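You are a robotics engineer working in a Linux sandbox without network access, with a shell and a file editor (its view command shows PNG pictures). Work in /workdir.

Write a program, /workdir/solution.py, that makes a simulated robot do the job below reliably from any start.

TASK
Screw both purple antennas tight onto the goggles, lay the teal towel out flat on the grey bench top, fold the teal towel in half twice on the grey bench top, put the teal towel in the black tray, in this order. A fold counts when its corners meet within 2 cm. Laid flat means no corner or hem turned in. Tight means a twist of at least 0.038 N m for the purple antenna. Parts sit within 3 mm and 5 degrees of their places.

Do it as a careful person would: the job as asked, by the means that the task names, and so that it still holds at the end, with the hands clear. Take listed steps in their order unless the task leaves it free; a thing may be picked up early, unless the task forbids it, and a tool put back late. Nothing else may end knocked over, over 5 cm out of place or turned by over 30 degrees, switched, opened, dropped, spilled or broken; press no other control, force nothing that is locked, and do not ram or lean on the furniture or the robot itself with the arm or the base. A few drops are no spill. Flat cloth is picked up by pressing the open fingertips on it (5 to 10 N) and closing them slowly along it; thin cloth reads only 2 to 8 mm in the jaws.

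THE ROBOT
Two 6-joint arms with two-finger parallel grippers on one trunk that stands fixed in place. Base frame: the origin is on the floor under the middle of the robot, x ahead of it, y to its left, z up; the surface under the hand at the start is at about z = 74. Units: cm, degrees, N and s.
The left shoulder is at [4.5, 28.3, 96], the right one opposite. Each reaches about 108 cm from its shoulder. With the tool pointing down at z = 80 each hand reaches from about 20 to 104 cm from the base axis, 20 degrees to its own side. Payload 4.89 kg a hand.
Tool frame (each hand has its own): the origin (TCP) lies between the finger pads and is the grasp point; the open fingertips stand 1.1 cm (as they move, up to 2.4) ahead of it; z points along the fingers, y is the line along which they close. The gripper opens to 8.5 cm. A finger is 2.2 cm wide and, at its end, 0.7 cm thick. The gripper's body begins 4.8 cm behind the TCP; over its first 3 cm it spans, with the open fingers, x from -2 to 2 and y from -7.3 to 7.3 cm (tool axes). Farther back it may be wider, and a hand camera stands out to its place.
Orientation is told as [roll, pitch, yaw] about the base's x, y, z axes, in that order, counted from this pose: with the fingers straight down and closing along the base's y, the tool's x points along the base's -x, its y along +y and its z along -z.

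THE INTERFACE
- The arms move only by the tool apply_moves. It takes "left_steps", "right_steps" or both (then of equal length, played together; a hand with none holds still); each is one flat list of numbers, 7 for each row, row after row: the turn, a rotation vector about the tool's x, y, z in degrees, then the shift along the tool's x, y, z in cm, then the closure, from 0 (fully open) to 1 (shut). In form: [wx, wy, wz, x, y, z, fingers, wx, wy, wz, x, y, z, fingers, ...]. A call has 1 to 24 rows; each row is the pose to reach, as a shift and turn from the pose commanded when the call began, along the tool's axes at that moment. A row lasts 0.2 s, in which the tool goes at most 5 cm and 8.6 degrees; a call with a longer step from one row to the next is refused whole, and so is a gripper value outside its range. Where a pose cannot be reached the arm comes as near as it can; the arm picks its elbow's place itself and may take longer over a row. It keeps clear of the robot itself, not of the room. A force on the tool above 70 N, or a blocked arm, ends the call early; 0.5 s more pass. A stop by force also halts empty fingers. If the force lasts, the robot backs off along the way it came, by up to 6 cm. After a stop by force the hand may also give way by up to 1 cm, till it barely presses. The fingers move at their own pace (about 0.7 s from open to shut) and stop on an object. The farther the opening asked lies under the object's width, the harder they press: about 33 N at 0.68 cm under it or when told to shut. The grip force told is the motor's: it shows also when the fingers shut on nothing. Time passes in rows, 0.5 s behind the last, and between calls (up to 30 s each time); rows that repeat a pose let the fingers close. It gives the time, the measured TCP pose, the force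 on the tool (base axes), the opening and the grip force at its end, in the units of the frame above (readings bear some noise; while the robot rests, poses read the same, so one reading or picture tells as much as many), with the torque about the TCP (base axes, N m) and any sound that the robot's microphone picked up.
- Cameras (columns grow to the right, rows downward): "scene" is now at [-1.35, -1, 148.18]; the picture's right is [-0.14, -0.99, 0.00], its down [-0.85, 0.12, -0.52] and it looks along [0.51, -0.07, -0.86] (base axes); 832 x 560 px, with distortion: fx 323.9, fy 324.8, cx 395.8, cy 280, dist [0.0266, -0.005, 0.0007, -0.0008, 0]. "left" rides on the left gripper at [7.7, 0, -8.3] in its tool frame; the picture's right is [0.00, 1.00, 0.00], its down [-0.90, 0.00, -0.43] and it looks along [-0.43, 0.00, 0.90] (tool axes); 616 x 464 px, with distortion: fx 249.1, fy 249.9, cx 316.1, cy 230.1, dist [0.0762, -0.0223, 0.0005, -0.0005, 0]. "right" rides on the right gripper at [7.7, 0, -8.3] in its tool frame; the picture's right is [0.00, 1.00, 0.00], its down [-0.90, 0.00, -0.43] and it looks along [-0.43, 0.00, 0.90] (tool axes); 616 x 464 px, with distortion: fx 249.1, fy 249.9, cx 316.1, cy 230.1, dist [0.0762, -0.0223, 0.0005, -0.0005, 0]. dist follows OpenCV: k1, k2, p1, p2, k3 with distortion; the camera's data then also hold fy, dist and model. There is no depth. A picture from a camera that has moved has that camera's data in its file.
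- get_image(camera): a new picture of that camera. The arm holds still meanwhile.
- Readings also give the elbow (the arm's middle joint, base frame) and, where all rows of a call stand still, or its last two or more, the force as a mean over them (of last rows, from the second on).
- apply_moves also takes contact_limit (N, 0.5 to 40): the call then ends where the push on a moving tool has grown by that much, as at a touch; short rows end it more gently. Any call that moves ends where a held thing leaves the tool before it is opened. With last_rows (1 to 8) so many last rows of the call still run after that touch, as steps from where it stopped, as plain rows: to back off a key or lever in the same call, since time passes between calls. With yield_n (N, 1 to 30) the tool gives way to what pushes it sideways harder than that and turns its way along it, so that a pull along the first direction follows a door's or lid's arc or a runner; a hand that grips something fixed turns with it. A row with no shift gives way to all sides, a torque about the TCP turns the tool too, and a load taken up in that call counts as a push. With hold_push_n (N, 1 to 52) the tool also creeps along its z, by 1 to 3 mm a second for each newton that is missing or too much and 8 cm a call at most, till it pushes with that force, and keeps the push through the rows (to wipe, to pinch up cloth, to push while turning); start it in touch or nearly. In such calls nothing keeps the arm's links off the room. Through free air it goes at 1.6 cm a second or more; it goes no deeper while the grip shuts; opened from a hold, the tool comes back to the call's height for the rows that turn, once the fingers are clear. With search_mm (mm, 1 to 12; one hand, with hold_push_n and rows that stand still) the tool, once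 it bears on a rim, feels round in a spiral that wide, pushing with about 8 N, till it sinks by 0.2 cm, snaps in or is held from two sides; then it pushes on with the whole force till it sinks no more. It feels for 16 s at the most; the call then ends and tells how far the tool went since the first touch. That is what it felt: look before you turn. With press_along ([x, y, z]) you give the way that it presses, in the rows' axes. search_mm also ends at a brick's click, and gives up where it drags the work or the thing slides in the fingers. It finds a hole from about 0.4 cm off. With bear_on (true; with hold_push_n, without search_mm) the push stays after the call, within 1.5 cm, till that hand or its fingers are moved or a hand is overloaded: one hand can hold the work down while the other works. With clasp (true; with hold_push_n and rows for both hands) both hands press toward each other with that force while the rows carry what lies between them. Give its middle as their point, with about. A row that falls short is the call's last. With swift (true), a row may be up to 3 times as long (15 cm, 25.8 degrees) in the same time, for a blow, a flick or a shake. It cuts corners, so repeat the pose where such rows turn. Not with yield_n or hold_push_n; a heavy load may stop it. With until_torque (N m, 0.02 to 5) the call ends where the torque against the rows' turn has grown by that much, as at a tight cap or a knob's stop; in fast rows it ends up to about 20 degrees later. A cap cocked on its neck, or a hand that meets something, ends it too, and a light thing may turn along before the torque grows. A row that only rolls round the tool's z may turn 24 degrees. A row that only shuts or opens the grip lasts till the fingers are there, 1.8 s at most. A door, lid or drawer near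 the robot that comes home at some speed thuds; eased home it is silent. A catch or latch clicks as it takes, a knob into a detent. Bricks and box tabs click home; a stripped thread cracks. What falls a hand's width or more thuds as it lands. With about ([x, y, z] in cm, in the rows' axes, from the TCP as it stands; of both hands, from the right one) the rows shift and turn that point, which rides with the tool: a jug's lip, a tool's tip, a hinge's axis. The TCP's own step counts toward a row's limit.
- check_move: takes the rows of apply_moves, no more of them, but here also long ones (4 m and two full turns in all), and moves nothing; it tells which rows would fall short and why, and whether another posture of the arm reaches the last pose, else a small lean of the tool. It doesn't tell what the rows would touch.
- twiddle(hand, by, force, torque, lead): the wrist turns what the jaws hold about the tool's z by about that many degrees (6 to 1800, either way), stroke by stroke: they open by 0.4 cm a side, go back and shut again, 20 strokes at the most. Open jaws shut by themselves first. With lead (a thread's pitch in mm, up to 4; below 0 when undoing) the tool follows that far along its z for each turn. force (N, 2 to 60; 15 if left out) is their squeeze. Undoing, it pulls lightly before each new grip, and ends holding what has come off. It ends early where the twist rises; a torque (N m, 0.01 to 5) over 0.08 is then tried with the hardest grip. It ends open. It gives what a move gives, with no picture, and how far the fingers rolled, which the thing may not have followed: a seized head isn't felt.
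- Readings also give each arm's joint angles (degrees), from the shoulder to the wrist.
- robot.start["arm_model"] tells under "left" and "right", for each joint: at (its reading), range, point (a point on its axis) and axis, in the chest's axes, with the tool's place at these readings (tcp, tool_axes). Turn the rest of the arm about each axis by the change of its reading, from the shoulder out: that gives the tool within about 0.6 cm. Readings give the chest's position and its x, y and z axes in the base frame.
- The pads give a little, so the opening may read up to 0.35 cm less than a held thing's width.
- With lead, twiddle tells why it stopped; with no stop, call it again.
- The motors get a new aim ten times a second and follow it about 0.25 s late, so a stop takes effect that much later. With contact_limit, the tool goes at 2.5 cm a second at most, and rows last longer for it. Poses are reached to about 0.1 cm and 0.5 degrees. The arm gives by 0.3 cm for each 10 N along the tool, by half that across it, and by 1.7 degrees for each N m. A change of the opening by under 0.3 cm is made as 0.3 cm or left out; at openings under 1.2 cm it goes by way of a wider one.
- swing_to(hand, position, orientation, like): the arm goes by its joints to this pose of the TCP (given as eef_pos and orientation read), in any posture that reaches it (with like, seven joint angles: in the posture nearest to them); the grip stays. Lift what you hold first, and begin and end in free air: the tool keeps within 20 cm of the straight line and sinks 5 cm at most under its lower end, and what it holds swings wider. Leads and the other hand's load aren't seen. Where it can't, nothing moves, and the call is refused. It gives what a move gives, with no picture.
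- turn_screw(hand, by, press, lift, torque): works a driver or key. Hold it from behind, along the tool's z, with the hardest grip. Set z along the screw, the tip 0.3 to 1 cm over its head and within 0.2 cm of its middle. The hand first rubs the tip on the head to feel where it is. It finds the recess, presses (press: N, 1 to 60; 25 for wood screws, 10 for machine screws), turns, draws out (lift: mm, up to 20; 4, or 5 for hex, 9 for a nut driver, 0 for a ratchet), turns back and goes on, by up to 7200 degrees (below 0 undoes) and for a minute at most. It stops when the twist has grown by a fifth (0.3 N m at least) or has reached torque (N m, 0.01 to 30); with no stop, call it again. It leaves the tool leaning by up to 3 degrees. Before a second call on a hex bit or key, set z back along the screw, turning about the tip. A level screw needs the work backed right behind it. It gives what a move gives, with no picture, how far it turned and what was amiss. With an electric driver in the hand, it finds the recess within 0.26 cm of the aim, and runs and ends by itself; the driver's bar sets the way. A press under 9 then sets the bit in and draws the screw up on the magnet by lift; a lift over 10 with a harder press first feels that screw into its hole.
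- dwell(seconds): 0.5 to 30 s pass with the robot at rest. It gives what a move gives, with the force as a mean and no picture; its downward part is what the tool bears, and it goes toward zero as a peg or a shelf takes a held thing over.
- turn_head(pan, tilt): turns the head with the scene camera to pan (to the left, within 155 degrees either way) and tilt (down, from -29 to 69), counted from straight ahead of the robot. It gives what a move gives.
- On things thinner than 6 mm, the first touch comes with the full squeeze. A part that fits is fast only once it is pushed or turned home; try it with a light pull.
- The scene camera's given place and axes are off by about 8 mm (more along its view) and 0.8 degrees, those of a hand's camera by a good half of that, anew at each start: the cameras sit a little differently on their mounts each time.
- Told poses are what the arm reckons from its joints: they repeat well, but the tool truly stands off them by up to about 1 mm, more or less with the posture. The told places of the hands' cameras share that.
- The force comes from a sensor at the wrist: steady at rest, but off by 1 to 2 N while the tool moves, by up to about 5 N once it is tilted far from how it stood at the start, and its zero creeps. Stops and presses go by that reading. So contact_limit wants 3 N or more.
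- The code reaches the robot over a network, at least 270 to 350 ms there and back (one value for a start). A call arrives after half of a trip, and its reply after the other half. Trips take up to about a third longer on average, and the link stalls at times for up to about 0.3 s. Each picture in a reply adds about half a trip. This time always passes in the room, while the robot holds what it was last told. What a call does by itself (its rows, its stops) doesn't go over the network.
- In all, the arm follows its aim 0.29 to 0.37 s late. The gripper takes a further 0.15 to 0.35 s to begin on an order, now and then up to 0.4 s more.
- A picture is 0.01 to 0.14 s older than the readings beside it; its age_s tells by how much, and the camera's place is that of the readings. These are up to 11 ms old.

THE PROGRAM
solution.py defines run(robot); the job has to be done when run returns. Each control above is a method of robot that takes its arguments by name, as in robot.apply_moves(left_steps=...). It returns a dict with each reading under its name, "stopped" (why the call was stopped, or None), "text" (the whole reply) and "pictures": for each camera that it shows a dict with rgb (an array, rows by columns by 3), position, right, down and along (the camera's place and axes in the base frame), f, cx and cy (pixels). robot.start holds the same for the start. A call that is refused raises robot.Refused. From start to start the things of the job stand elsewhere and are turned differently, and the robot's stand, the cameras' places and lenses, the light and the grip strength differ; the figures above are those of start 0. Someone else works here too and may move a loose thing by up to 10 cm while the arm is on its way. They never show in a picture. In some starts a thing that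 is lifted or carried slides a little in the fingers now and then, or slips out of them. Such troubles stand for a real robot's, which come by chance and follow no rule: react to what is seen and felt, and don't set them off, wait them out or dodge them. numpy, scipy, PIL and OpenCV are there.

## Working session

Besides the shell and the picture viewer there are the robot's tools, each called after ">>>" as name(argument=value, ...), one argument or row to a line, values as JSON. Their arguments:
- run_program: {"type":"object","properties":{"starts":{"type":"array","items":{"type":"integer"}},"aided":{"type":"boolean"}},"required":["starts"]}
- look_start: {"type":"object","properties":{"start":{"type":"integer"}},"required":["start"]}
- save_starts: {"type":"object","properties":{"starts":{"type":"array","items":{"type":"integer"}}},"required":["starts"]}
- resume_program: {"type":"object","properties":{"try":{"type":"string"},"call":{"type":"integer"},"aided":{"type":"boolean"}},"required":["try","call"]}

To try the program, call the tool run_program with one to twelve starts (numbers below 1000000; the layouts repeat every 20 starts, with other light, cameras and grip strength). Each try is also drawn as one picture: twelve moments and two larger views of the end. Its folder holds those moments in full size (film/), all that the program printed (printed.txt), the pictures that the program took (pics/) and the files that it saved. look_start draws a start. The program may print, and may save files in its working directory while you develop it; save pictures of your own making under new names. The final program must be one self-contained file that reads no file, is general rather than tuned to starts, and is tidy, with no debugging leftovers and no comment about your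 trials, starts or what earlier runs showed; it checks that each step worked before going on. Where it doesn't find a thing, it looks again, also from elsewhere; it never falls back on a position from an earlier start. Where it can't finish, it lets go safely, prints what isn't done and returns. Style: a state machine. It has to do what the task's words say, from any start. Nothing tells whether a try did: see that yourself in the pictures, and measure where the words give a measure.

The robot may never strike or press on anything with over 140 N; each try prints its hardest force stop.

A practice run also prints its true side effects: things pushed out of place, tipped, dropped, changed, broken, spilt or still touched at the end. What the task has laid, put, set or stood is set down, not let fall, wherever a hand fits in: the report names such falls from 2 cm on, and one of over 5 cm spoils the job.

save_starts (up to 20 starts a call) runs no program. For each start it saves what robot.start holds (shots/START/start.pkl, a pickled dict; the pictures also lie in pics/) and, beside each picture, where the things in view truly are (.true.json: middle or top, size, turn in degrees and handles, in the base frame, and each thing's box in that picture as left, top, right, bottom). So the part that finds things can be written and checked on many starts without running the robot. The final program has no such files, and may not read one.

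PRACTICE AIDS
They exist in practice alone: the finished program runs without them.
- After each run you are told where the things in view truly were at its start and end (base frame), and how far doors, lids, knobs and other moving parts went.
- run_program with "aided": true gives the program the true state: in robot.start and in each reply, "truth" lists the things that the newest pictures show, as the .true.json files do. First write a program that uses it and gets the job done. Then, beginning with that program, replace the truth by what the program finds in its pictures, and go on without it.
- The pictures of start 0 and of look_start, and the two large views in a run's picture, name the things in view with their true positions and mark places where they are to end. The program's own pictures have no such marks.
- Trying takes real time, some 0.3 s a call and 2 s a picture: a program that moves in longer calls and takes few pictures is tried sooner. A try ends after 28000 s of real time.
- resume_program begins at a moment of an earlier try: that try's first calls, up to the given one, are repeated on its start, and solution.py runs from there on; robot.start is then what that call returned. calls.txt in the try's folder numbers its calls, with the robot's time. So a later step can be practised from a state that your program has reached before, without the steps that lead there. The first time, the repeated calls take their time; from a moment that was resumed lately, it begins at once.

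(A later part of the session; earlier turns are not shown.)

>>> run_program(
  starts=[0,1,2,4,6,7,8,9,12,14,17,19],
  aided=true,
)

```text
start 0: the program ran to its end; ended at 325 s after 145 calls; force stops 0; side effects: none; picture: runs/013_start0/film.png
truly, at the start (base frame, cm): video goggles middle [31.5, -10.3, 76.6], turned 123.0 degrees; purple antenna middle [56.8, -22.8, 74.8], turned 45.0 degrees; purple antenna middle [51.7, -28.4, 74.8], turned 152.0 degrees; teal towel middle [47.5, 4.2, 76.1], its own corners [[45.8, 6.1, 74.3], [38.9, -5.5, 74.7], [64.9, 5.4, 74.3], [40.1, 15.3, 75.2]], 32% lying open; grey bench top top [54.9, 26.0, 74.0], turned -90.0 degrees; black tray top [38.9, -41.8, 74.4], turned -90.0 degrees; antenna holder middle [48.9, -19.0, 74.9], turned -90.0 degrees; black tray middle [38.9, -41.8, 75.7], turned -90.0 degrees
truly, at the end (base frame, cm): video goggles middle [31.5, -10.3, 76.6], turned 123.0 degrees; purple antenna middle [56.8, -22.8, 74.8], turned 45.0 degrees; purple antenna middle [51.7, -28.5, 74.8], turned 152.0 degrees; teal towel middle [41.9, -40.7, 76.2], its own corners [[52.5, -36.4, 74.7], [53.0, -38.0, 76.2], [52.8, -37.7, 75.2], [53.0, -33.2, 74.7]], 25% lying open; grey bench top top [54.9, 26.0, 74.0], turned -90.0 degrees; black tray top [39.3, -42.0, 74.4], turned -91.0 degrees; black tray middle [39.3, -42.0, 75.7], turned -91.0 degrees; antenna holder middle [48.9, -19.0, 74.9], turned -90.0 degrees
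done 8

start 1: the program ran to its end; ended at 369 s after 161 calls; force stops 0; side effects: none; picture: runs/013_start1/film.png
truly, at the start (base frame, cm): video goggles middle [41.7, -35.2, 76.6], turned 88.0 degrees; purple antenna middle [50.4, -43.4, 74.8], turned 168.0 degrees; purple antenna middle [33.3, -27.5, 74.8], turned -95.0 degrees; teal towel middle [51.1, -10.5, 76.5], its own corners [[49.5, -8.0, 74.3], [43.7, -19.6, 74.9], [57.8, -6.9, 74.3], [43.0, 0.7, 74.3]], 24% lying open; grey bench top top [59.9, 11.0, 74.0], turned -90.0 degrees; black tray top [43.9, -56.8, 74.4], turned -90.0 degrees; antenna holder middle [53.9, -34.0, 74.9], turned -90.0 degrees; black tray middle [43.9, -56.8, 75.7], turned -90.0 degrees
truly, at the end (base frame, cm): video goggles middle [41.7, -35.2, 76.6], turned 88.0 degrees; purple antenna middle [50.4, -43.4, 74.8], turned 168.0 degrees; purple antenna middle [33.3, -27.5, 74.8], turned -95.0 degrees; teal towel middle [40.0, -60.3, 77.0], its own corners [[54.9, -49.1, 74.7], [53.3, -49.1, 77.4], [41.2, -67.0, 76.3], [43.9, -60.0, 74.7]], 25% lying open; grey bench top top [59.9, 11.0, 74.0], turned -90.0 degrees; black tray top [43.9, -56.8, 74.4], turned -90.0 degrees; black tray middle [43.9, -56.8, 75.7], turned -90.0 degrees; folded orange t-shirt middle [44.3, 73.2, 77.1], turned -89.0 degrees; antenna holder middle [53.9, -34.0, 74.9], turned -90.0 degrees; folded orange t-shirt middle [45.2, 73.7, 75.0], turned -91.0 degrees
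done 5

start 2: the program ran to its end; ended at 334 s after 149 calls; force stops 0; side effects: none; picture: runs/013_start2/film.png
truly, at the start (base frame, cm): video goggles middle [49.7, -9.7, 76.6], turned -178.0 degrees; purple antenna middle [64.6, -17.9, 74.8], turned 125.0 degrees; purple antenna middle [64.9, -11.2, 75.5], turned -130.0 degrees; teal towel middle [53.7, 11.9, 76.6], its own corners [[51.4, 15.5, 74.3], [46.9, 2.2, 74.9], [61.7, 16.2, 74.9], [45.5, 23.1, 74.3]], 24% lying open; grey bench top top [69.9, 31.0, 74.0], turned -90.0 degrees; black tray top [53.9, -36.8, 74.4], turned -90.0 degrees; black tray middle [53.9, -36.8, 75.7], turned -90.0 degrees; antenna holder middle [62.3, -10.2, 74.9], turned -90.0 degrees
truly, at the end (base frame, cm): video goggles middle [49.7, -9.7, 76.6], turned -178.0 degrees; purple antenna middle [64.6, -17.9, 74.8], turned 125.0 degrees; purple antenna middle [64.9, -11.2, 75.5], turned -130.0 degrees; teal towel middle [56.7, -37.4, 76.2], its own corners [[65.4, -29.1, 77.3], [64.8, -31.2, 75.0], [65.4, -27.5, 75.3], [65.4, -29.1, 76.5]], 24% lying open; grey bench top top [69.9, 31.0, 74.0], turned -90.0 degrees; black tray top [53.9, -36.8, 74.4], turned -90.0 degrees; black tray middle [53.9, -36.8, 75.7], turned -90.0 degrees; antenna holder middle [62.3, -10.2, 74.9], turned -90.0 degrees
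done 4

start 4: the program ran to its end; ended at 197 s after 93 calls; force stops 0; side effects: pit towel is still touched; picture: runs/013_start4/film.png
truly, at the start (base frame, cm): video goggles middle [49.9, -23.1, 76.6], turned -72.0 degrees; purple antenna middle [71.1, -24.3, 74.8], turned -41.0 degrees; purple antenna middle [69.8, -29.9, 74.8], turned -108.0 degrees; teal towel middle [56.0, -4.2, 76.3], its own corners [[54.9, -2.5, 74.3], [50.1, -14.2, 74.3], [65.8, 0.5, 74.3], [46.8, 5.4, 74.3]], 26% lying open; grey bench top top [69.9, 16.0, 74.0], turned -90.0 degrees; black tray top [53.9, -51.8, 74.4], turned -90.0 degrees; black tray middle [53.9, -51.8, 75.7], turned -90.0 degrees; antenna holder middle [63.9, -29.0, 74.9], turned -90.0 degrees
truly, at the end (base frame, cm): video goggles middle [49.9, -23.1, 76.6], turned -72.0 degrees; purple antenna middle [71.1, -24.3, 74.8], turned -41.0 degrees; purple antenna middle [69.8, -29.9, 74.8], turned -108.0 degrees; teal towel middle [60.3, 12.0, 76.2], its own corners [[52.2, 23.7, 85.2], [53.2, -4.0, 82.9], [48.1, -0.4, 74.8], [51.3, 29.2, 74.8]], 51% lying open; grey bench top top [69.9, 16.0, 74.0], turned -90.0 degrees; antenna holder middle [63.9, -29.0, 74.9], turned -90.0 degrees
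setback 0 a corner of the towel is not where it wa

start 6: the program ran to its end; ended at 284 s after 132 calls; force stops 0; side effects: none; picture: runs/013_start6/film.png
truly, at the start (base frame, cm): video goggles middle [35.1, -13.2, 76.6], turned -1.0 degrees; purple antenna middle [56.4, -17.9, 74.8], turned -121.0 degrees; purple antenna middle [54.5, -13.9, 74.8], turned -132.0 degrees; teal towel middle [47.1, 2.4, 76.3], its own corners [[46.2, 4.3, 74.3], [39.3, -5.7, 74.6], [57.4, -4.8, 77.1], [40.4, 15.1, 74.3]], 24% lying open; grey bench top top [54.9, 26.0, 74.0], turned -90.0 degrees; black tray top [38.9, -41.8, 74.4], turned -90.0 degrees; antenna holder middle [48.9, -19.0, 74.9], turned -90.0 degrees; black tray middle [38.9, -41.8, 75.7], turned -90.0 degrees
truly, at the end (base frame, cm): video goggles middle [35.1, -13.2, 76.6], turned -1.0 degrees; purple antenna middle [56.4, -17.9, 74.8], turned -121.0 degrees; purple antenna middle [54.5, -13.9, 74.8], turned -132.0 degrees; teal towel middle [52.4, 24.6, 74.3], its own corners [[66.5, 2.7, 74.3], [37.3, 3.1, 74.5], [40.0, 46.7, 74.3], [68.9, 45.1, 74.7]], 97% lying open; grey bench top top [54.9, 26.0, 74.0], turned -90.0 degrees; antenna holder middle [48.9, -19.0, 74.9], turned -90.0 degrees; orange club t-shirt middle [72.8, 87.0, 77.5], its own corners (two of the hem, then the upper outer ends) [[64.7, 87.4, 74.2], [72.3, 89.3, 74.1], [74.4, 77.2, 74.1], [66.7, 94.3, 74.3]], the middle of its top edge [81.9, 81.7, 74.2], 17% lying open
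slow

start 7: the program ran to its end; ended at 325 s after 148 calls; force stops 0; side effects: none; picture: runs/013_start7/film.png
truly, at the start (base frame, cm): video goggles middle [40.3, -16.4, 76.6], turned -66.0 degrees; purple antenna middle [61.2, -15.4, 74.8], turned -148.0 degrees; purple antenna middle [63.6, -30.1, 74.8], turned 36.0 degrees; teal towel middle [56.4, -2.0, 76.4], its own corners [[54.9, 0.9, 74.3], [48.9, -10.9, 75.0], [63.9, -0.2, 74.3], [48.6, 9.6, 74.3]], 24% lying open; grey bench top top [64.9, 21.0, 74.0], turned -90.0 degrees; black tray top [48.9, -46.8, 74.4], turned -90.0 degrees; antenna holder middle [58.9, -24.0, 74.9], turned -90.0 degrees; black tray middle [48.9, -46.8, 75.7], turned -90.0 degrees
truly, at the end (base frame, cm): video goggles middle [40.3, -16.4, 76.6], turned -66.0 degrees; purple antenna middle [61.2, -15.4, 74.8], turned -148.0 degrees; purple antenna middle [63.6, -30.1, 74.8], turned 36.0 degrees; teal towel middle [48.5, -48.0, 76.4], its own corners [[60.1, -41.5, 76.2], [52.3, -46.6, 74.7], [60.5, -40.1, 75.4], [60.1, -41.3, 75.6]], 22% lying open; grey bench top top [64.9, 21.0, 74.0], turned -90.0 degrees; black tray top [48.9, -46.8, 74.4], turned -90.0 degrees; black tray middle [48.9, -46.8, 75.7], turned -90.0 degrees; antenna holder middle [58.9, -24.0, 74.9], turned -90.0 degrees; folded orange t-shirt middle [49.4, 83.2, 77.1], turned -89.0 degrees
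done 11

start 8: the program ran to its end; ended at 336 s after 147 calls; force stops 0; side effects: none; picture: runs/013_start8/film.png
truly, at the start (base frame, cm): video goggles middle [43.9, -14.4, 76.6], turned 91.0 degrees; purple antenna middle [68.0, -19.1, 74.8], turned -11.0 degrees; purple antenna middle [59.5, -23.6, 75.4], turned 4.0 degrees; teal towel middle [51.7, 3.7, 76.6], its own corners [[50.4, 6.2, 74.3], [44.9, -5.7, 74.4], [57.4, -6.0, 78.8], [44.0, 16.4, 74.3]], 24% lying open; grey bench top top [64.9, 26.0, 74.0], turned -90.0 degrees; black tray top [48.9, -41.8, 74.4], turned -90.0 degrees; black tray middle [48.9, -41.8, 75.7], turned -90.0 degrees; antenna holder middle [60.7, -17.4, 74.9], turned -88.0 degrees
truly, at the end (base frame, cm): video goggles middle [43.9, -14.4, 76.6], turned 91.0 degrees; purple antenna middle [68.0, -19.1, 74.8], turned -11.0 degrees; purple antenna middle [59.5, -23.6, 75.4], turned 4.0 degrees; teal towel middle [49.2, -42.3, 76.5], its own corners [[59.8, -34.7, 77.3], [50.0, -42.7, 74.7], [61.0, -34.0, 75.5], [60.2, -34.7, 76.6]], 23% lying open; grey bench top top [64.9, 26.0, 74.0], turned -90.0 degrees; black tray top [48.9, -41.8, 74.4], turned -90.0 degrees; black tray middle [48.9, -41.8, 75.7], turned -90.0 degrees; antenna holder middle [60.7, -17.4, 74.9], turned -88.0 degrees
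done 7

start 9: the program ran to its end; ended at 294 s after 132 calls; force stops 0; side effects: none; picture: runs/013_start9/film.png
truly, at the start (base frame, cm): video goggles middle [41.3, -12.8, 76.6], turned 125.0 degrees; purple antenna middle [65.5, -11.7, 74.8], turned -101.0 degrees; purple antenna middle [65.2, -23.1, 74.8], turned -47.0 degrees; teal towel middle [59.8, 7.8, 76.5], its own corners [[59.6, 10.8, 74.3], [50.8, 0.2, 74.6], [67.2, 10.9, 75.0], [56.1, 22.1, 74.3]], 24% lying open; grey bench top top [64.9, 26.0, 74.0], turned -90.0 degrees; black tray top [48.9, -41.8, 74.4], turned -90.0 degrees; antenna holder middle [58.9, -19.0, 74.9], turned -90.0 degrees; black tray middle [48.9, -41.8, 75.7], turned -90.0 degrees
truly, at the end (base frame, cm): video goggles middle [41.3, -12.8, 76.6], turned 125.0 degrees; purple antenna middle [65.5, -11.7, 74.8], turned -101.0 degrees; purple antenna middle [65.2, -23.1, 74.8], turned -47.0 degrees; teal towel middle [48.5, -42.8, 76.1], its own corners [[60.0, -35.1, 77.1], [54.4, -50.8, 76.2], [60.9, -34.4, 75.9], [60.1, -35.3, 76.5]], 31% lying open; grey bench top top [64.9, 26.0, 74.0], turned -90.0 degrees; black tray top [48.9, -41.8, 74.4], turned -90.0 degrees; black tray middle [48.9, -41.8, 75.7], turned -90.0 degrees; antenna holder middle [58.9, -19.0, 74.9], turned -90.0 degrees
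done 9

start 12: the program ran to its end; ended at 378 s after 172 calls; force stops 0; side effects: none; picture: runs/013_start12/film.png
truly, at the start (base frame, cm): video goggles middle [30.9, -9.5, 76.6], turned 79.0 degrees; purple antenna middle [51.4, -3.9, 74.8], turned 28.0 degrees; purple antenna middle [52.3, -22.7, 74.8], turned -109.0 degrees; teal towel middle [51.4, 15.7, 76.4], its own corners [[50.3, 19.3, 74.3], [42.4, 7.8, 74.6], [59.1, 18.6, 75.6], [47.8, 30.5, 74.3]], 26% lying open; grey bench top top [54.9, 31.0, 74.0], turned -90.0 degrees; black tray top [38.9, -36.8, 74.4], turned -90.0 degrees; antenna holder middle [48.9, -14.0, 74.9], turned -90.0 degrees; black tray middle [38.9, -36.8, 75.7], turned -90.0 degrees
truly, at the end (base frame, cm): video goggles middle [30.9, -9.5, 76.6], turned 79.0 degrees; purple antenna middle [51.4, -3.9, 74.8], turned 28.0 degrees; purple antenna middle [52.3, -22.7, 74.8], turned -109.0 degrees; teal towel middle [38.2, -37.5, 76.4], its own corners [[48.5, -30.0, 76.3], [48.9, -28.5, 74.7], [41.4, -44.0, 74.7], [50.2, -29.9, 75.6]], 28% lying open; grey bench top top [54.9, 31.0, 74.0], turned -90.0 degrees; black tray top [38.9, -36.8, 74.4], turned -90.0 degrees; black tray middle [38.9, -36.8, 75.7], turned -90.0 degrees; antenna holder middle [48.9, -14.0, 74.9], turned -90.0 degrees
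done 10

start 14: the program ran to its end; ended at 336 s after 149 calls; force stops 0; side effects: none; picture: runs/013_start14/film.png
truly, at the start (base frame, cm): video goggles middle [49.6, -26.7, 76.6], turned 130.0 degrees; purple antenna middle [78.3, -28.1, 74.8], turned -80.0 degrees; purple antenna middle [61.1, -37.1, 74.8], turned 40.0 degrees; teal towel middle [68.0, -9.2, 76.5], its own corners [[66.9, -6.7, 74.3], [59.9, -17.9, 74.6], [77.8, -15.8, 74.9], [61.5, 3.0, 74.3]], 26% lying open; grey bench top top [74.9, 11.0, 74.0], turned -90.0 degrees; black tray top [58.9, -56.8, 74.4], turned -90.0 degrees; antenna holder middle [68.9, -34.0, 74.9], turned -90.0 degrees; black tray middle [58.9, -56.8, 75.7], turned -90.0 degrees
truly, at the end (base frame, cm): video goggles middle [49.6, -26.7, 76.6], turned 130.0 degrees; purple antenna middle [78.3, -28.1, 74.8], turned -80.0 degrees; purple antenna middle [61.1, -37.1, 74.8], turned 40.0 degrees; teal towel middle [58.7, -57.7, 76.2], its own corners [[58.9, -57.7, 74.7], [69.8, -50.9, 76.3], [70.2, -50.7, 75.6], [69.5, -49.3, 74.7]], 24% lying open; grey bench top top [74.9, 11.0, 74.0], turned -90.0 degrees; black tray top [58.9, -56.8, 74.4], turned -90.0 degrees; black tray middle [58.9, -56.8, 75.7], turned -90.0 degrees; antenna holder middle [68.9, -34.0, 74.9], turned -90.0 degrees; folded orange t-shirt middle [59.4, 73.2, 77.1], turned -89.0 degrees; folded orange t-shirt middle [60.2, 73.7, 75.0], turned -91.0 degrees
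done 1

start 17: the program ran to its end; ended at 222 s after 105 calls; force stops 0; side effects: none; picture: runs/013_start17/film.png
truly, at the start (base frame, cm): video goggles middle [35.4, -25.6, 76.6], turned 1.0 degrees; purple antenna middle [46.6, -14.6, 74.8], turned 60.0 degrees; purple antenna middle [57.6, -21.0, 74.8], turned 7.0 degrees; teal towel middle [53.0, -1.1, 76.6], its own corners [[52.4, 1.2, 74.3], [44.0, -9.0, 74.7], [60.8, -0.2, 75.3], [49.3, 14.2, 74.3]], 25% lying open; grey bench top top [59.9, 21.0, 74.0], turned -90.0 degrees; black tray top [43.9, -46.8, 74.4], turned -90.0 degrees; antenna holder middle [53.9, -24.0, 74.9], turned -90.0 degrees; black tray middle [43.9, -46.8, 75.7], turned -90.0 degrees
truly, at the end (base frame, cm): video goggles middle [35.4, -25.6, 76.6], turned 1.0 degrees; purple antenna middle [46.6, -14.6, 74.8], turned 60.0 degrees; purple antenna middle [57.6, -21.0, 74.8], turned 7.0 degrees; teal towel middle [56.7, 4.2, 74.6], its own corners [[44.9, 17.6, 74.5], [47.5, -11.8, 74.5], [48.0, -11.2, 75.3], [45.4, 17.2, 75.0]], 51% lying open; grey bench top top [59.9, 21.0, 74.0], turned -90.0 degrees; black tray top [43.9, -46.8, 74.4], turned -90.0 degrees; antenna holder middle [53.9, -24.0, 74.9], turned -90.0 degrees; black tray middle [43.9, -46.8, 75.7], turned -90.0 degrees
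setback 1 a move was stopped: the arm fell short

start 19: the program ran to its end; ended at 235 s after 109 calls; force stops 0; side effects: pit towel is still touched; picture: runs/013_start19/film.png
truly, at the start (base frame, cm): video goggles middle [55.5, -4.1, 76.6], turned 6.0 degrees; purple antenna middle [47.3, -15.0, 74.8], turned -129.0 degrees; purple antenna middle [76.9, -23.5, 74.8], turned -114.0 degrees; teal towel middle [61.7, 16.2, 76.4], its own corners [[60.7, 19.0, 74.3], [54.9, 6.8, 74.7], [67.4, 7.8, 78.3], [57.8, 31.1, 74.3]], 23% lying open; grey bench top top [74.9, 31.0, 74.0], turned -90.0 degrees; black tray top [58.9, -36.8, 74.4], turned -90.0 degrees; antenna holder middle [68.9, -14.0, 74.9], turned -90.0 degrees; black tray middle [58.9, -36.8, 75.7], turned -90.0 degrees
truly, at the end (base frame, cm): video goggles middle [55.5, -4.1, 76.6], turned 6.0 degrees; teal towel middle [45.8, 22.9, 87.8], its own corners [[46.4, 33.0, 102.2], [43.1, 32.8, 74.5], [39.6, 33.0, 74.2], [46.0, 33.0, 102.0]], 14% lying open; grey bench top top [74.9, 31.0, 74.0], turned -90.0 degrees; black tray top [58.9, -36.8, 74.4], turned -90.0 degrees
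setback 1 a move was stopped: the arm fell short
```

```bash
cd /workdir; ls; ls runs | tail -30; grep DRAPE runs/013_start*/log.txt | cut -c1-260
```

```text
__pycache__
dev
pics
runs
shots
solution.py
src
start0
v
011_start2
011_start4
011_start6
011_start7
011_start8
011_start9
012_start0
012_start1
012_start12
012_start14
012_start17
012_start19
012_start2
012_start4
012_start6
012_start7
012_start8
012_start9
013_start0
013_start1
013_start12
013_start14
013_start17
013_start19
013_start2
013_start4
013_start6
013_start7
013_start8
013_start9
runs/013_start0/log.txt:DRAPE 1 hang ([1.2, 11.1, 5.2], [0.4, 0.7, 1.2]) laid ([-0.2, 10.3, 0.0], [2.6, 1.5, 0.0])
runs/013_start0/log.txt:DRAPE 2 hang ([2.6, 11.4, 5.3], [0.5, 0.7, 1.2]) laid ([1.0, 10.3, 0.0], [3.1, 1.7, 0.0])
runs/013_start0/log.txt:DRAPE 3 hang ([1.8, 11.3, 5.0], [0.3, 0.9, 1.5]) laid ([-0.7, 10.2, 0.0], [2.5, 1.2, 0.0])
runs/013_start0/log.txt:DRAPE 4 hang ([3.3, 10.7, 4.9], [0.3, 1.0, 1.6]) laid ([-1.3, 9.5, 0.0], [2.8, 1.8, 0.0])
runs/013_start0/log.txt:DRAPE 5 hang ([2.5, 10.1, 4.8], [0.1, 1.3, 1.7]) laid ([1.8, 10.8, 0.0], [2.8, 0.5, 0.0])
runs/013_start0/log.txt:DRAPE 6 hang ([3.0, 10.5, 4.9], [0.2, 0.9, 1.7]) laid ([3.4, 9.8, 0.0], [1.0, 0.8, 0.0])
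runs/013_start0/log.txt:DRAPE 0 hang ([0.5, 10.8, 6.5], [0.1, -0.7, -1.5]) laid ([8.6, 9.8, 0.0], [2.9, 0.9, 0.0])
runs/013_start0/log.txt:DRAPE 1 hang ([0.3, 10.9, 6.6], [0.5, -0.6, -1.4]) laid ([0.5, 9.3, 0.0], [2.0, 1.7, 0.0])
runs/013_start1/log.txt:DRAPE 5 hang ([-2.5, 11.1, 5.2], [3.0, 0.6, 1.0]) laid ([1.1, 11.7, 0.0], [2.3, -0.4, 0.0])
runs/013_start1/log.txt:DRAPE 6 hang ([-2.7, 11.4, 5.3], [3.4, 0.3, 1.1]) laid ([0.0, 12.0, 0.0], [2.5, -0.2, 0.0])
runs/013_start1/log.txt:DRAPE 0 hang ([-3.0, 11.7, 5.4], [2.7, 0.6, 1.1]) laid ([6.5, 12.1, 0.0], [5.5, 0.3, 0.0])
runs/013_start1/log.txt:DRAPE 1 hang ([-4.3, 11.6, 5.7], [3.5, 0.5, 0.9]) laid ([-1.4, 12.1, 0.0], [3.2, -0.2, 0.0])
runs/013_start1/log.txt:DRAPE 2 hang ([-2.6, 12.0, 5.4], [3.7, 0.4, 1.0]) laid ([-0.7, 12.2, 0.0], [3.1, -0.2, 0.0])
runs/013_start1/log.txt:DRAPE 3 hang ([-4.0, 11.7, 5.6], [4.0, 0.5, 0.9]) laid ([-1.4, 11.6, 0.0], [2.9, -0.5, 0.0])
runs/013_start1/log.txt:DRAPE 4 hang ([-2.4, 11.3, 5.2], [4.2, 0.3, 1.1]) laid ([-1.3, 11.7, 0.0], [2.7, -0.6, 0.0])
runs/013_start1/log.txt:DRAPE 2 hang ([-3.0, 11.2, 5.3], [4.2, 0.3, 1.0]) laid ([-0.8, 11.6, 0.0], [3.3, -0.4, 0.0])
runs/013_start12/log.txt:DRAPE 3 hang ([0.0, 6.2, 4.5], [1.7, 1.3, 1.4]) laid ([-0.9, 6.6, 0.0], [2.9, 0.8, 0.0])
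runs/013_start12/log.txt:DRAPE 4 hang ([-0.7, 6.7, 4.5], [1.9, 1.3, 1.7]) laid ([-0.9, 7.0, 0.0], [3.1, 1.1, 0.0])
runs/013_start12/log.txt:DRAPE 5 hang ([-0.3, 6.9, 4.5], [0.9, 1.1, 1.8]) laid ([2.1, 7.4, 0.0], [2.9, 0.4, 0.0])
runs/013_start12/log.txt:DRAPE 6 hang ([-2.4, 6.6, 4.6], [2.5, 1.6, 1.7]) laid ([-0.5, 6.3, 0.0], [3.6, 1.6, 0.0])
runs/013_start12/log.txt:DRAPE 0 hang ([-2.5, 6.9, 4.7], [2.7, 1.2, 1.6]) laid ([5.3, 6.5, 0.0], [7.9, 2.3, 0.0])
runs/013_start12/log.txt:DRAPE 1 hang ([-2.8, 7.1, 4.7], [3.0, 0.8, 1.7]) laid ([-1.7, 7.1, 0.0], [4.5, 1.1, 0.0])
runs/013_start12/log.txt:DRAPE 2 hang ([-2.1, 7.1, 4.6], [3.6, 1.3, 1.6]) laid ([-1.4, 7.2, 0.0], [4.4, 1.0, 0.0])
runs/013_start12/log.txt:DRAPE 1 hang ([-2.4, 7.1, 4.7], [3.5, 1.2, 1.6]) laid ([-1.3, 7.4, 0.0], [3.7, 1.3, 0.0])
runs/013_start14/log.txt:DRAPE 1 hang ([-0.8, 9.2, 5.7], [0.6, -0.3, 1.8]) laid ([-1.0, 8.1, -0.1], [4.3, 1.1, 0.1])
runs/013_start14/log.txt:DRAPE 2 hang ([-1.6, 9.2, 5.8], [0.7, -0.6, 1.7]) laid ([1.9, 9.0, 0.1], [2.6, 0.0, -0.1])
runs/013_start14/log.txt:DRAPE 3 hang ([-2.0, 9.0, 5.9], [1.0, -0.4, 1.7]) laid ([-1.2, 8.9, -0.1], [4.1, 0.9, 0.1])
runs/013_start14/log.txt:DRAPE 4 hang ([-1.6, 8.6, 5.3], [0.9, 0.0, 1.9]) laid ([-1.8, 8.2, -0.4], [4.9, 1.5, 0.4])
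runs/013_start14/log.txt:DRAPE 5 hang ([-1.8, 8.6, 5.2], [0.9, -0.4, 1.8]) laid ([2.7, 8.7, 0.1], [2.5, -0.2, -0.1])
runs/013_start14/log.txt:DRAPE 6 hang ([-2.0, 8.6, 5.2], [1.0, -0.3, 1.7]) laid ([-2.2, 7.2, -1.1], [5.3, 0.7, 1.1])
runs/013_start14/log.txt:DRAPE 0 hang ([-1.4, 8.2, 4.7], [1.3, -1.1, 1.6]) laid ([7.1, 7.6, 0.0], [4.4, -0.3, 0.0])
runs/013_start14/log.txt:DRAPE 2 hang ([-1.7, 8.4, 4.7], [1.4, -1.1, 1.7]) laid ([-0.6, 7.7, 0.0], [3.4, -0.6, 0.0])
runs/013_start19/log.txt:DRAPE 3 hang ([-2.8, 9.1, 4.5], [1.0, 0.5, 1.3]) laid ([-1.2, 8.7, 0.5], [2.1, 1.2, -0.5])
runs/013_start19/log.txt:DRAPE 4 hang ([-2.6, 9.2, 4.0], [1.2, 0.8, 1.7]) laid ([-2.4, 8.3, 0.4], [2.1, 1.2, -0.3])
runs/013_start2/log.txt:DRAPE 4 hang ([-4.7, 8.1, 5.0], [2.8, 1.3, 1.3]) laid ([-2.3, 9.5, -0.6], [3.9, 0.7, 0.6])
runs/013_start2/log.txt:DRAPE 5 hang ([-4.7, 8.0, 5.1], [2.8, 1.0, 1.3]) laid ([1.7, 11.1, 0.2], [3.0, -0.7, -0.2])
runs/013_start2/log.txt:DRAPE 6 hang ([-6.2, 8.0, 5.4], [3.6, 1.0, 1.1]) laid ([-1.3, 8.1, 0.0], [4.2, 0.8, 0.0])
runs/013_start2/log.txt:DRAPE 0 hang ([-5.2, 7.9, 5.2], [3.2, 0.9, 1.2]) laid ([4.5, 7.8, 0.2], [6.8, 1.7, -0.2])
runs/013_start2/log.txt:DRAPE 1 hang ([-6.2, 8.1, 5.5], [3.2, 0.9, 1.1]) laid ([-2.5, 9.0, -0.5], [4.5, 0.7, 0.5])
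runs/013_start2/log.txt:DRAPE 2 hang ([-5.4, 8.3, 5.4], [3.5, 1.1, 1.3]) laid ([-2.1, 9.2, -0.3], [4.5, 0.5, 0.3])
runs/013_start2/log.txt:DRAPE 3 hang ([-5.2, 8.4, 5.3], [3.2, 1.0, 1.3]) laid ([-1.1, 8.1, 0.5], [2.3, 1.2, -0.4])
runs/013_start2/log.txt:DRAPE 1 hang ([-4.4, 8.5, 5.0], [3.0, 1.4, 1.5]) laid ([-2.7, 9.1, -0.9], [4.1, 1.1, 1.0])
runs/013_start7/log.txt:DRAPE 4 hang ([-2.9, 9.5, 4.8], [0.9, 0.3, 1.6]) laid ([-1.8, 9.7, 0.2], [3.1, 0.8, 0.0])
runs/013_start7/log.txt:DRAPE 5 hang ([-4.0, 9.7, 4.9], [2.7, 0.5, 1.5]) laid ([1.5, 10.9, 0.2], [2.8, -0.4, -0.2])
runs/013_start7/log.txt:DRAPE 6 hang ([-4.2, 9.6, 5.0], [3.4, 0.6, 1.6]) laid ([-0.7, 8.9, 0.0], [4.6, 1.8, 0.6])
runs/013_start7/log.txt:DRAPE 0 hang ([-4.4, 9.6, 5.1], [3.2, 0.9, 1.5]) laid ([5.9, 9.5, 0.0], [5.4, 1.4, 0.0])
runs/013_start7/log.txt:DRAPE 1 hang ([-4.7, 9.4, 5.2], [3.7, 1.2, 1.4]) laid ([-1.5, 10.0, 0.0], [4.1, 1.0, 0.1])
runs/013_start7/log.txt:DRAPE 2 hang ([-5.0, 9.2, 5.3], [3.4, 1.1, 1.4]) laid ([-1.4, 9.8, 0.0], [5.0, 1.1, 0.0])
runs/013_start7/log.txt:DRAPE 3 hang ([-5.1, 9.3, 5.3], [3.5, 1.1, 1.4]) laid ([-2.6, 9.5, 0.0], [4.1, 1.2, 0.2])
runs/013_start7/log.txt:DRAPE 2 hang ([-5.0, 9.4, 5.2], [3.8, 0.8, 1.4]) laid ([-1.6, 10.0, 0.0], [5.1, 0.7, 0.0])
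runs/013_start8/log.txt:DRAPE 0 hang ([-1.0, 9.8, 4.7], [0.3, -0.3, 1.1]) laid ([6.4, 9.5, 0.1], [4.8, 0.3, 0.0])
runs/013_start8/log.txt:DRAPE 1 hang ([-3.3, 9.5, 4.7], [1.2, -0.5, 1.3]) laid ([-1.9, 9.1, 0.0], [3.9, 1.0, 0.0])
runs/013_start8/log.txt:DRAPE 2 hang ([-3.1, 9.7, 4.7], [1.0, -0.5, 1.3]) laid ([-0.6, 9.4, 0.0], [2.8, 0.7, 0.1])
runs/013_start8/log.txt:DRAPE 3 hang ([-2.9, 9.6, 4.6], [1.7, 0.0, 1.3]) laid ([-2.6, 8.0, 0.0], [7.6, 1.1, 2.5])
runs/013_start8/log.txt:DRAPE 4 hang ([-3.8, 9.4, 4.8], [2.1, -0.2, 1.5]) laid ([-2.7, 9.2, 0.0], [3.8, 1.0, 0.0])
runs/013_start8/log.txt:DRAPE 5 hang ([-4.3, 9.4, 4.9], [2.0, -0.3, 1.4]) laid ([1.7, 11.9, 0.2], [2.4, -1.1, -0.2])
runs/013_start8/log.txt:DRAPE 6 hang ([-4.7, 9.4, 5.0], [2.5, -0.3, 1.2]) laid ([-1.7, 8.6, 0.0], [4.3, 1.1, 0.3])
runs/013_start8/log.txt:DRAPE 2 hang ([-4.2, 9.7, 4.9], [2.1, -0.1, 1.3]) laid ([-1.4, 9.9, 0.0], [3.0, 0.1, 0.0])
runs/013_start9/log.txt:DRAPE 2 hang ([-3.8, 7.9, 5.1], [1.8, 1.6, 1.2]) laid ([-0.2, 9.1, 0.6], [3.0, 1.0, -0.6])
runs/013_start9/log.txt:DRAPE 3 hang ([-4.2, 8.3, 5.3], [1.6, 1.3, 1.2]) laid ([-0.6, 10.3, 1.0], [1.8, 0.1, -1.0])
runs/013_start9/log.txt:DRAPE 4 hang ([-4.3, 8.5, 5.3], [2.2, 1.1, 1.0]) laid ([-0.6, 10.4, 1.0], [1.7, -0.2, -1.0])
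runs/013_start9/log.txt:DRAPE 5 hang ([-4.5, 8.6, 5.4], [2.5, 1.0, 0.9]) laid ([2.0, 11.1, 1.0], [2.3, -0.3, -1.0])
runs/013_start9/log.txt:DRAPE 6 hang ([-4.9, 8.6, 5.4], [2.6, 0.8, 1.0]) laid ([0.1, 8.9, 0.7], [3.1, 1.0, -0.7])
runs/013_start9/log.txt:DRAPE 0 hang ([-4.3, 8.7, 5.4], [2.6, 1.1, 0.8]) laid ([6.1, 9.2, 0.4], [4.8, 1.1, -0.4])
runs/013_start9/log.txt:DRAPE 1 hang ([-5.3, 8.4, 5.7], [1.7, 1.0, 0.9]) laid ([-1.0, 9.9, 0.6], [3.1, 0.5, -0.6])
runs/013_start9/log.txt:DRAPE 2 hang ([-4.4, 8.7, 5.5], [2.1, 1.1, 0.9]) laid ([-0.6, 9.9, 0.5], [3.2, 0.6, -0.5])
```

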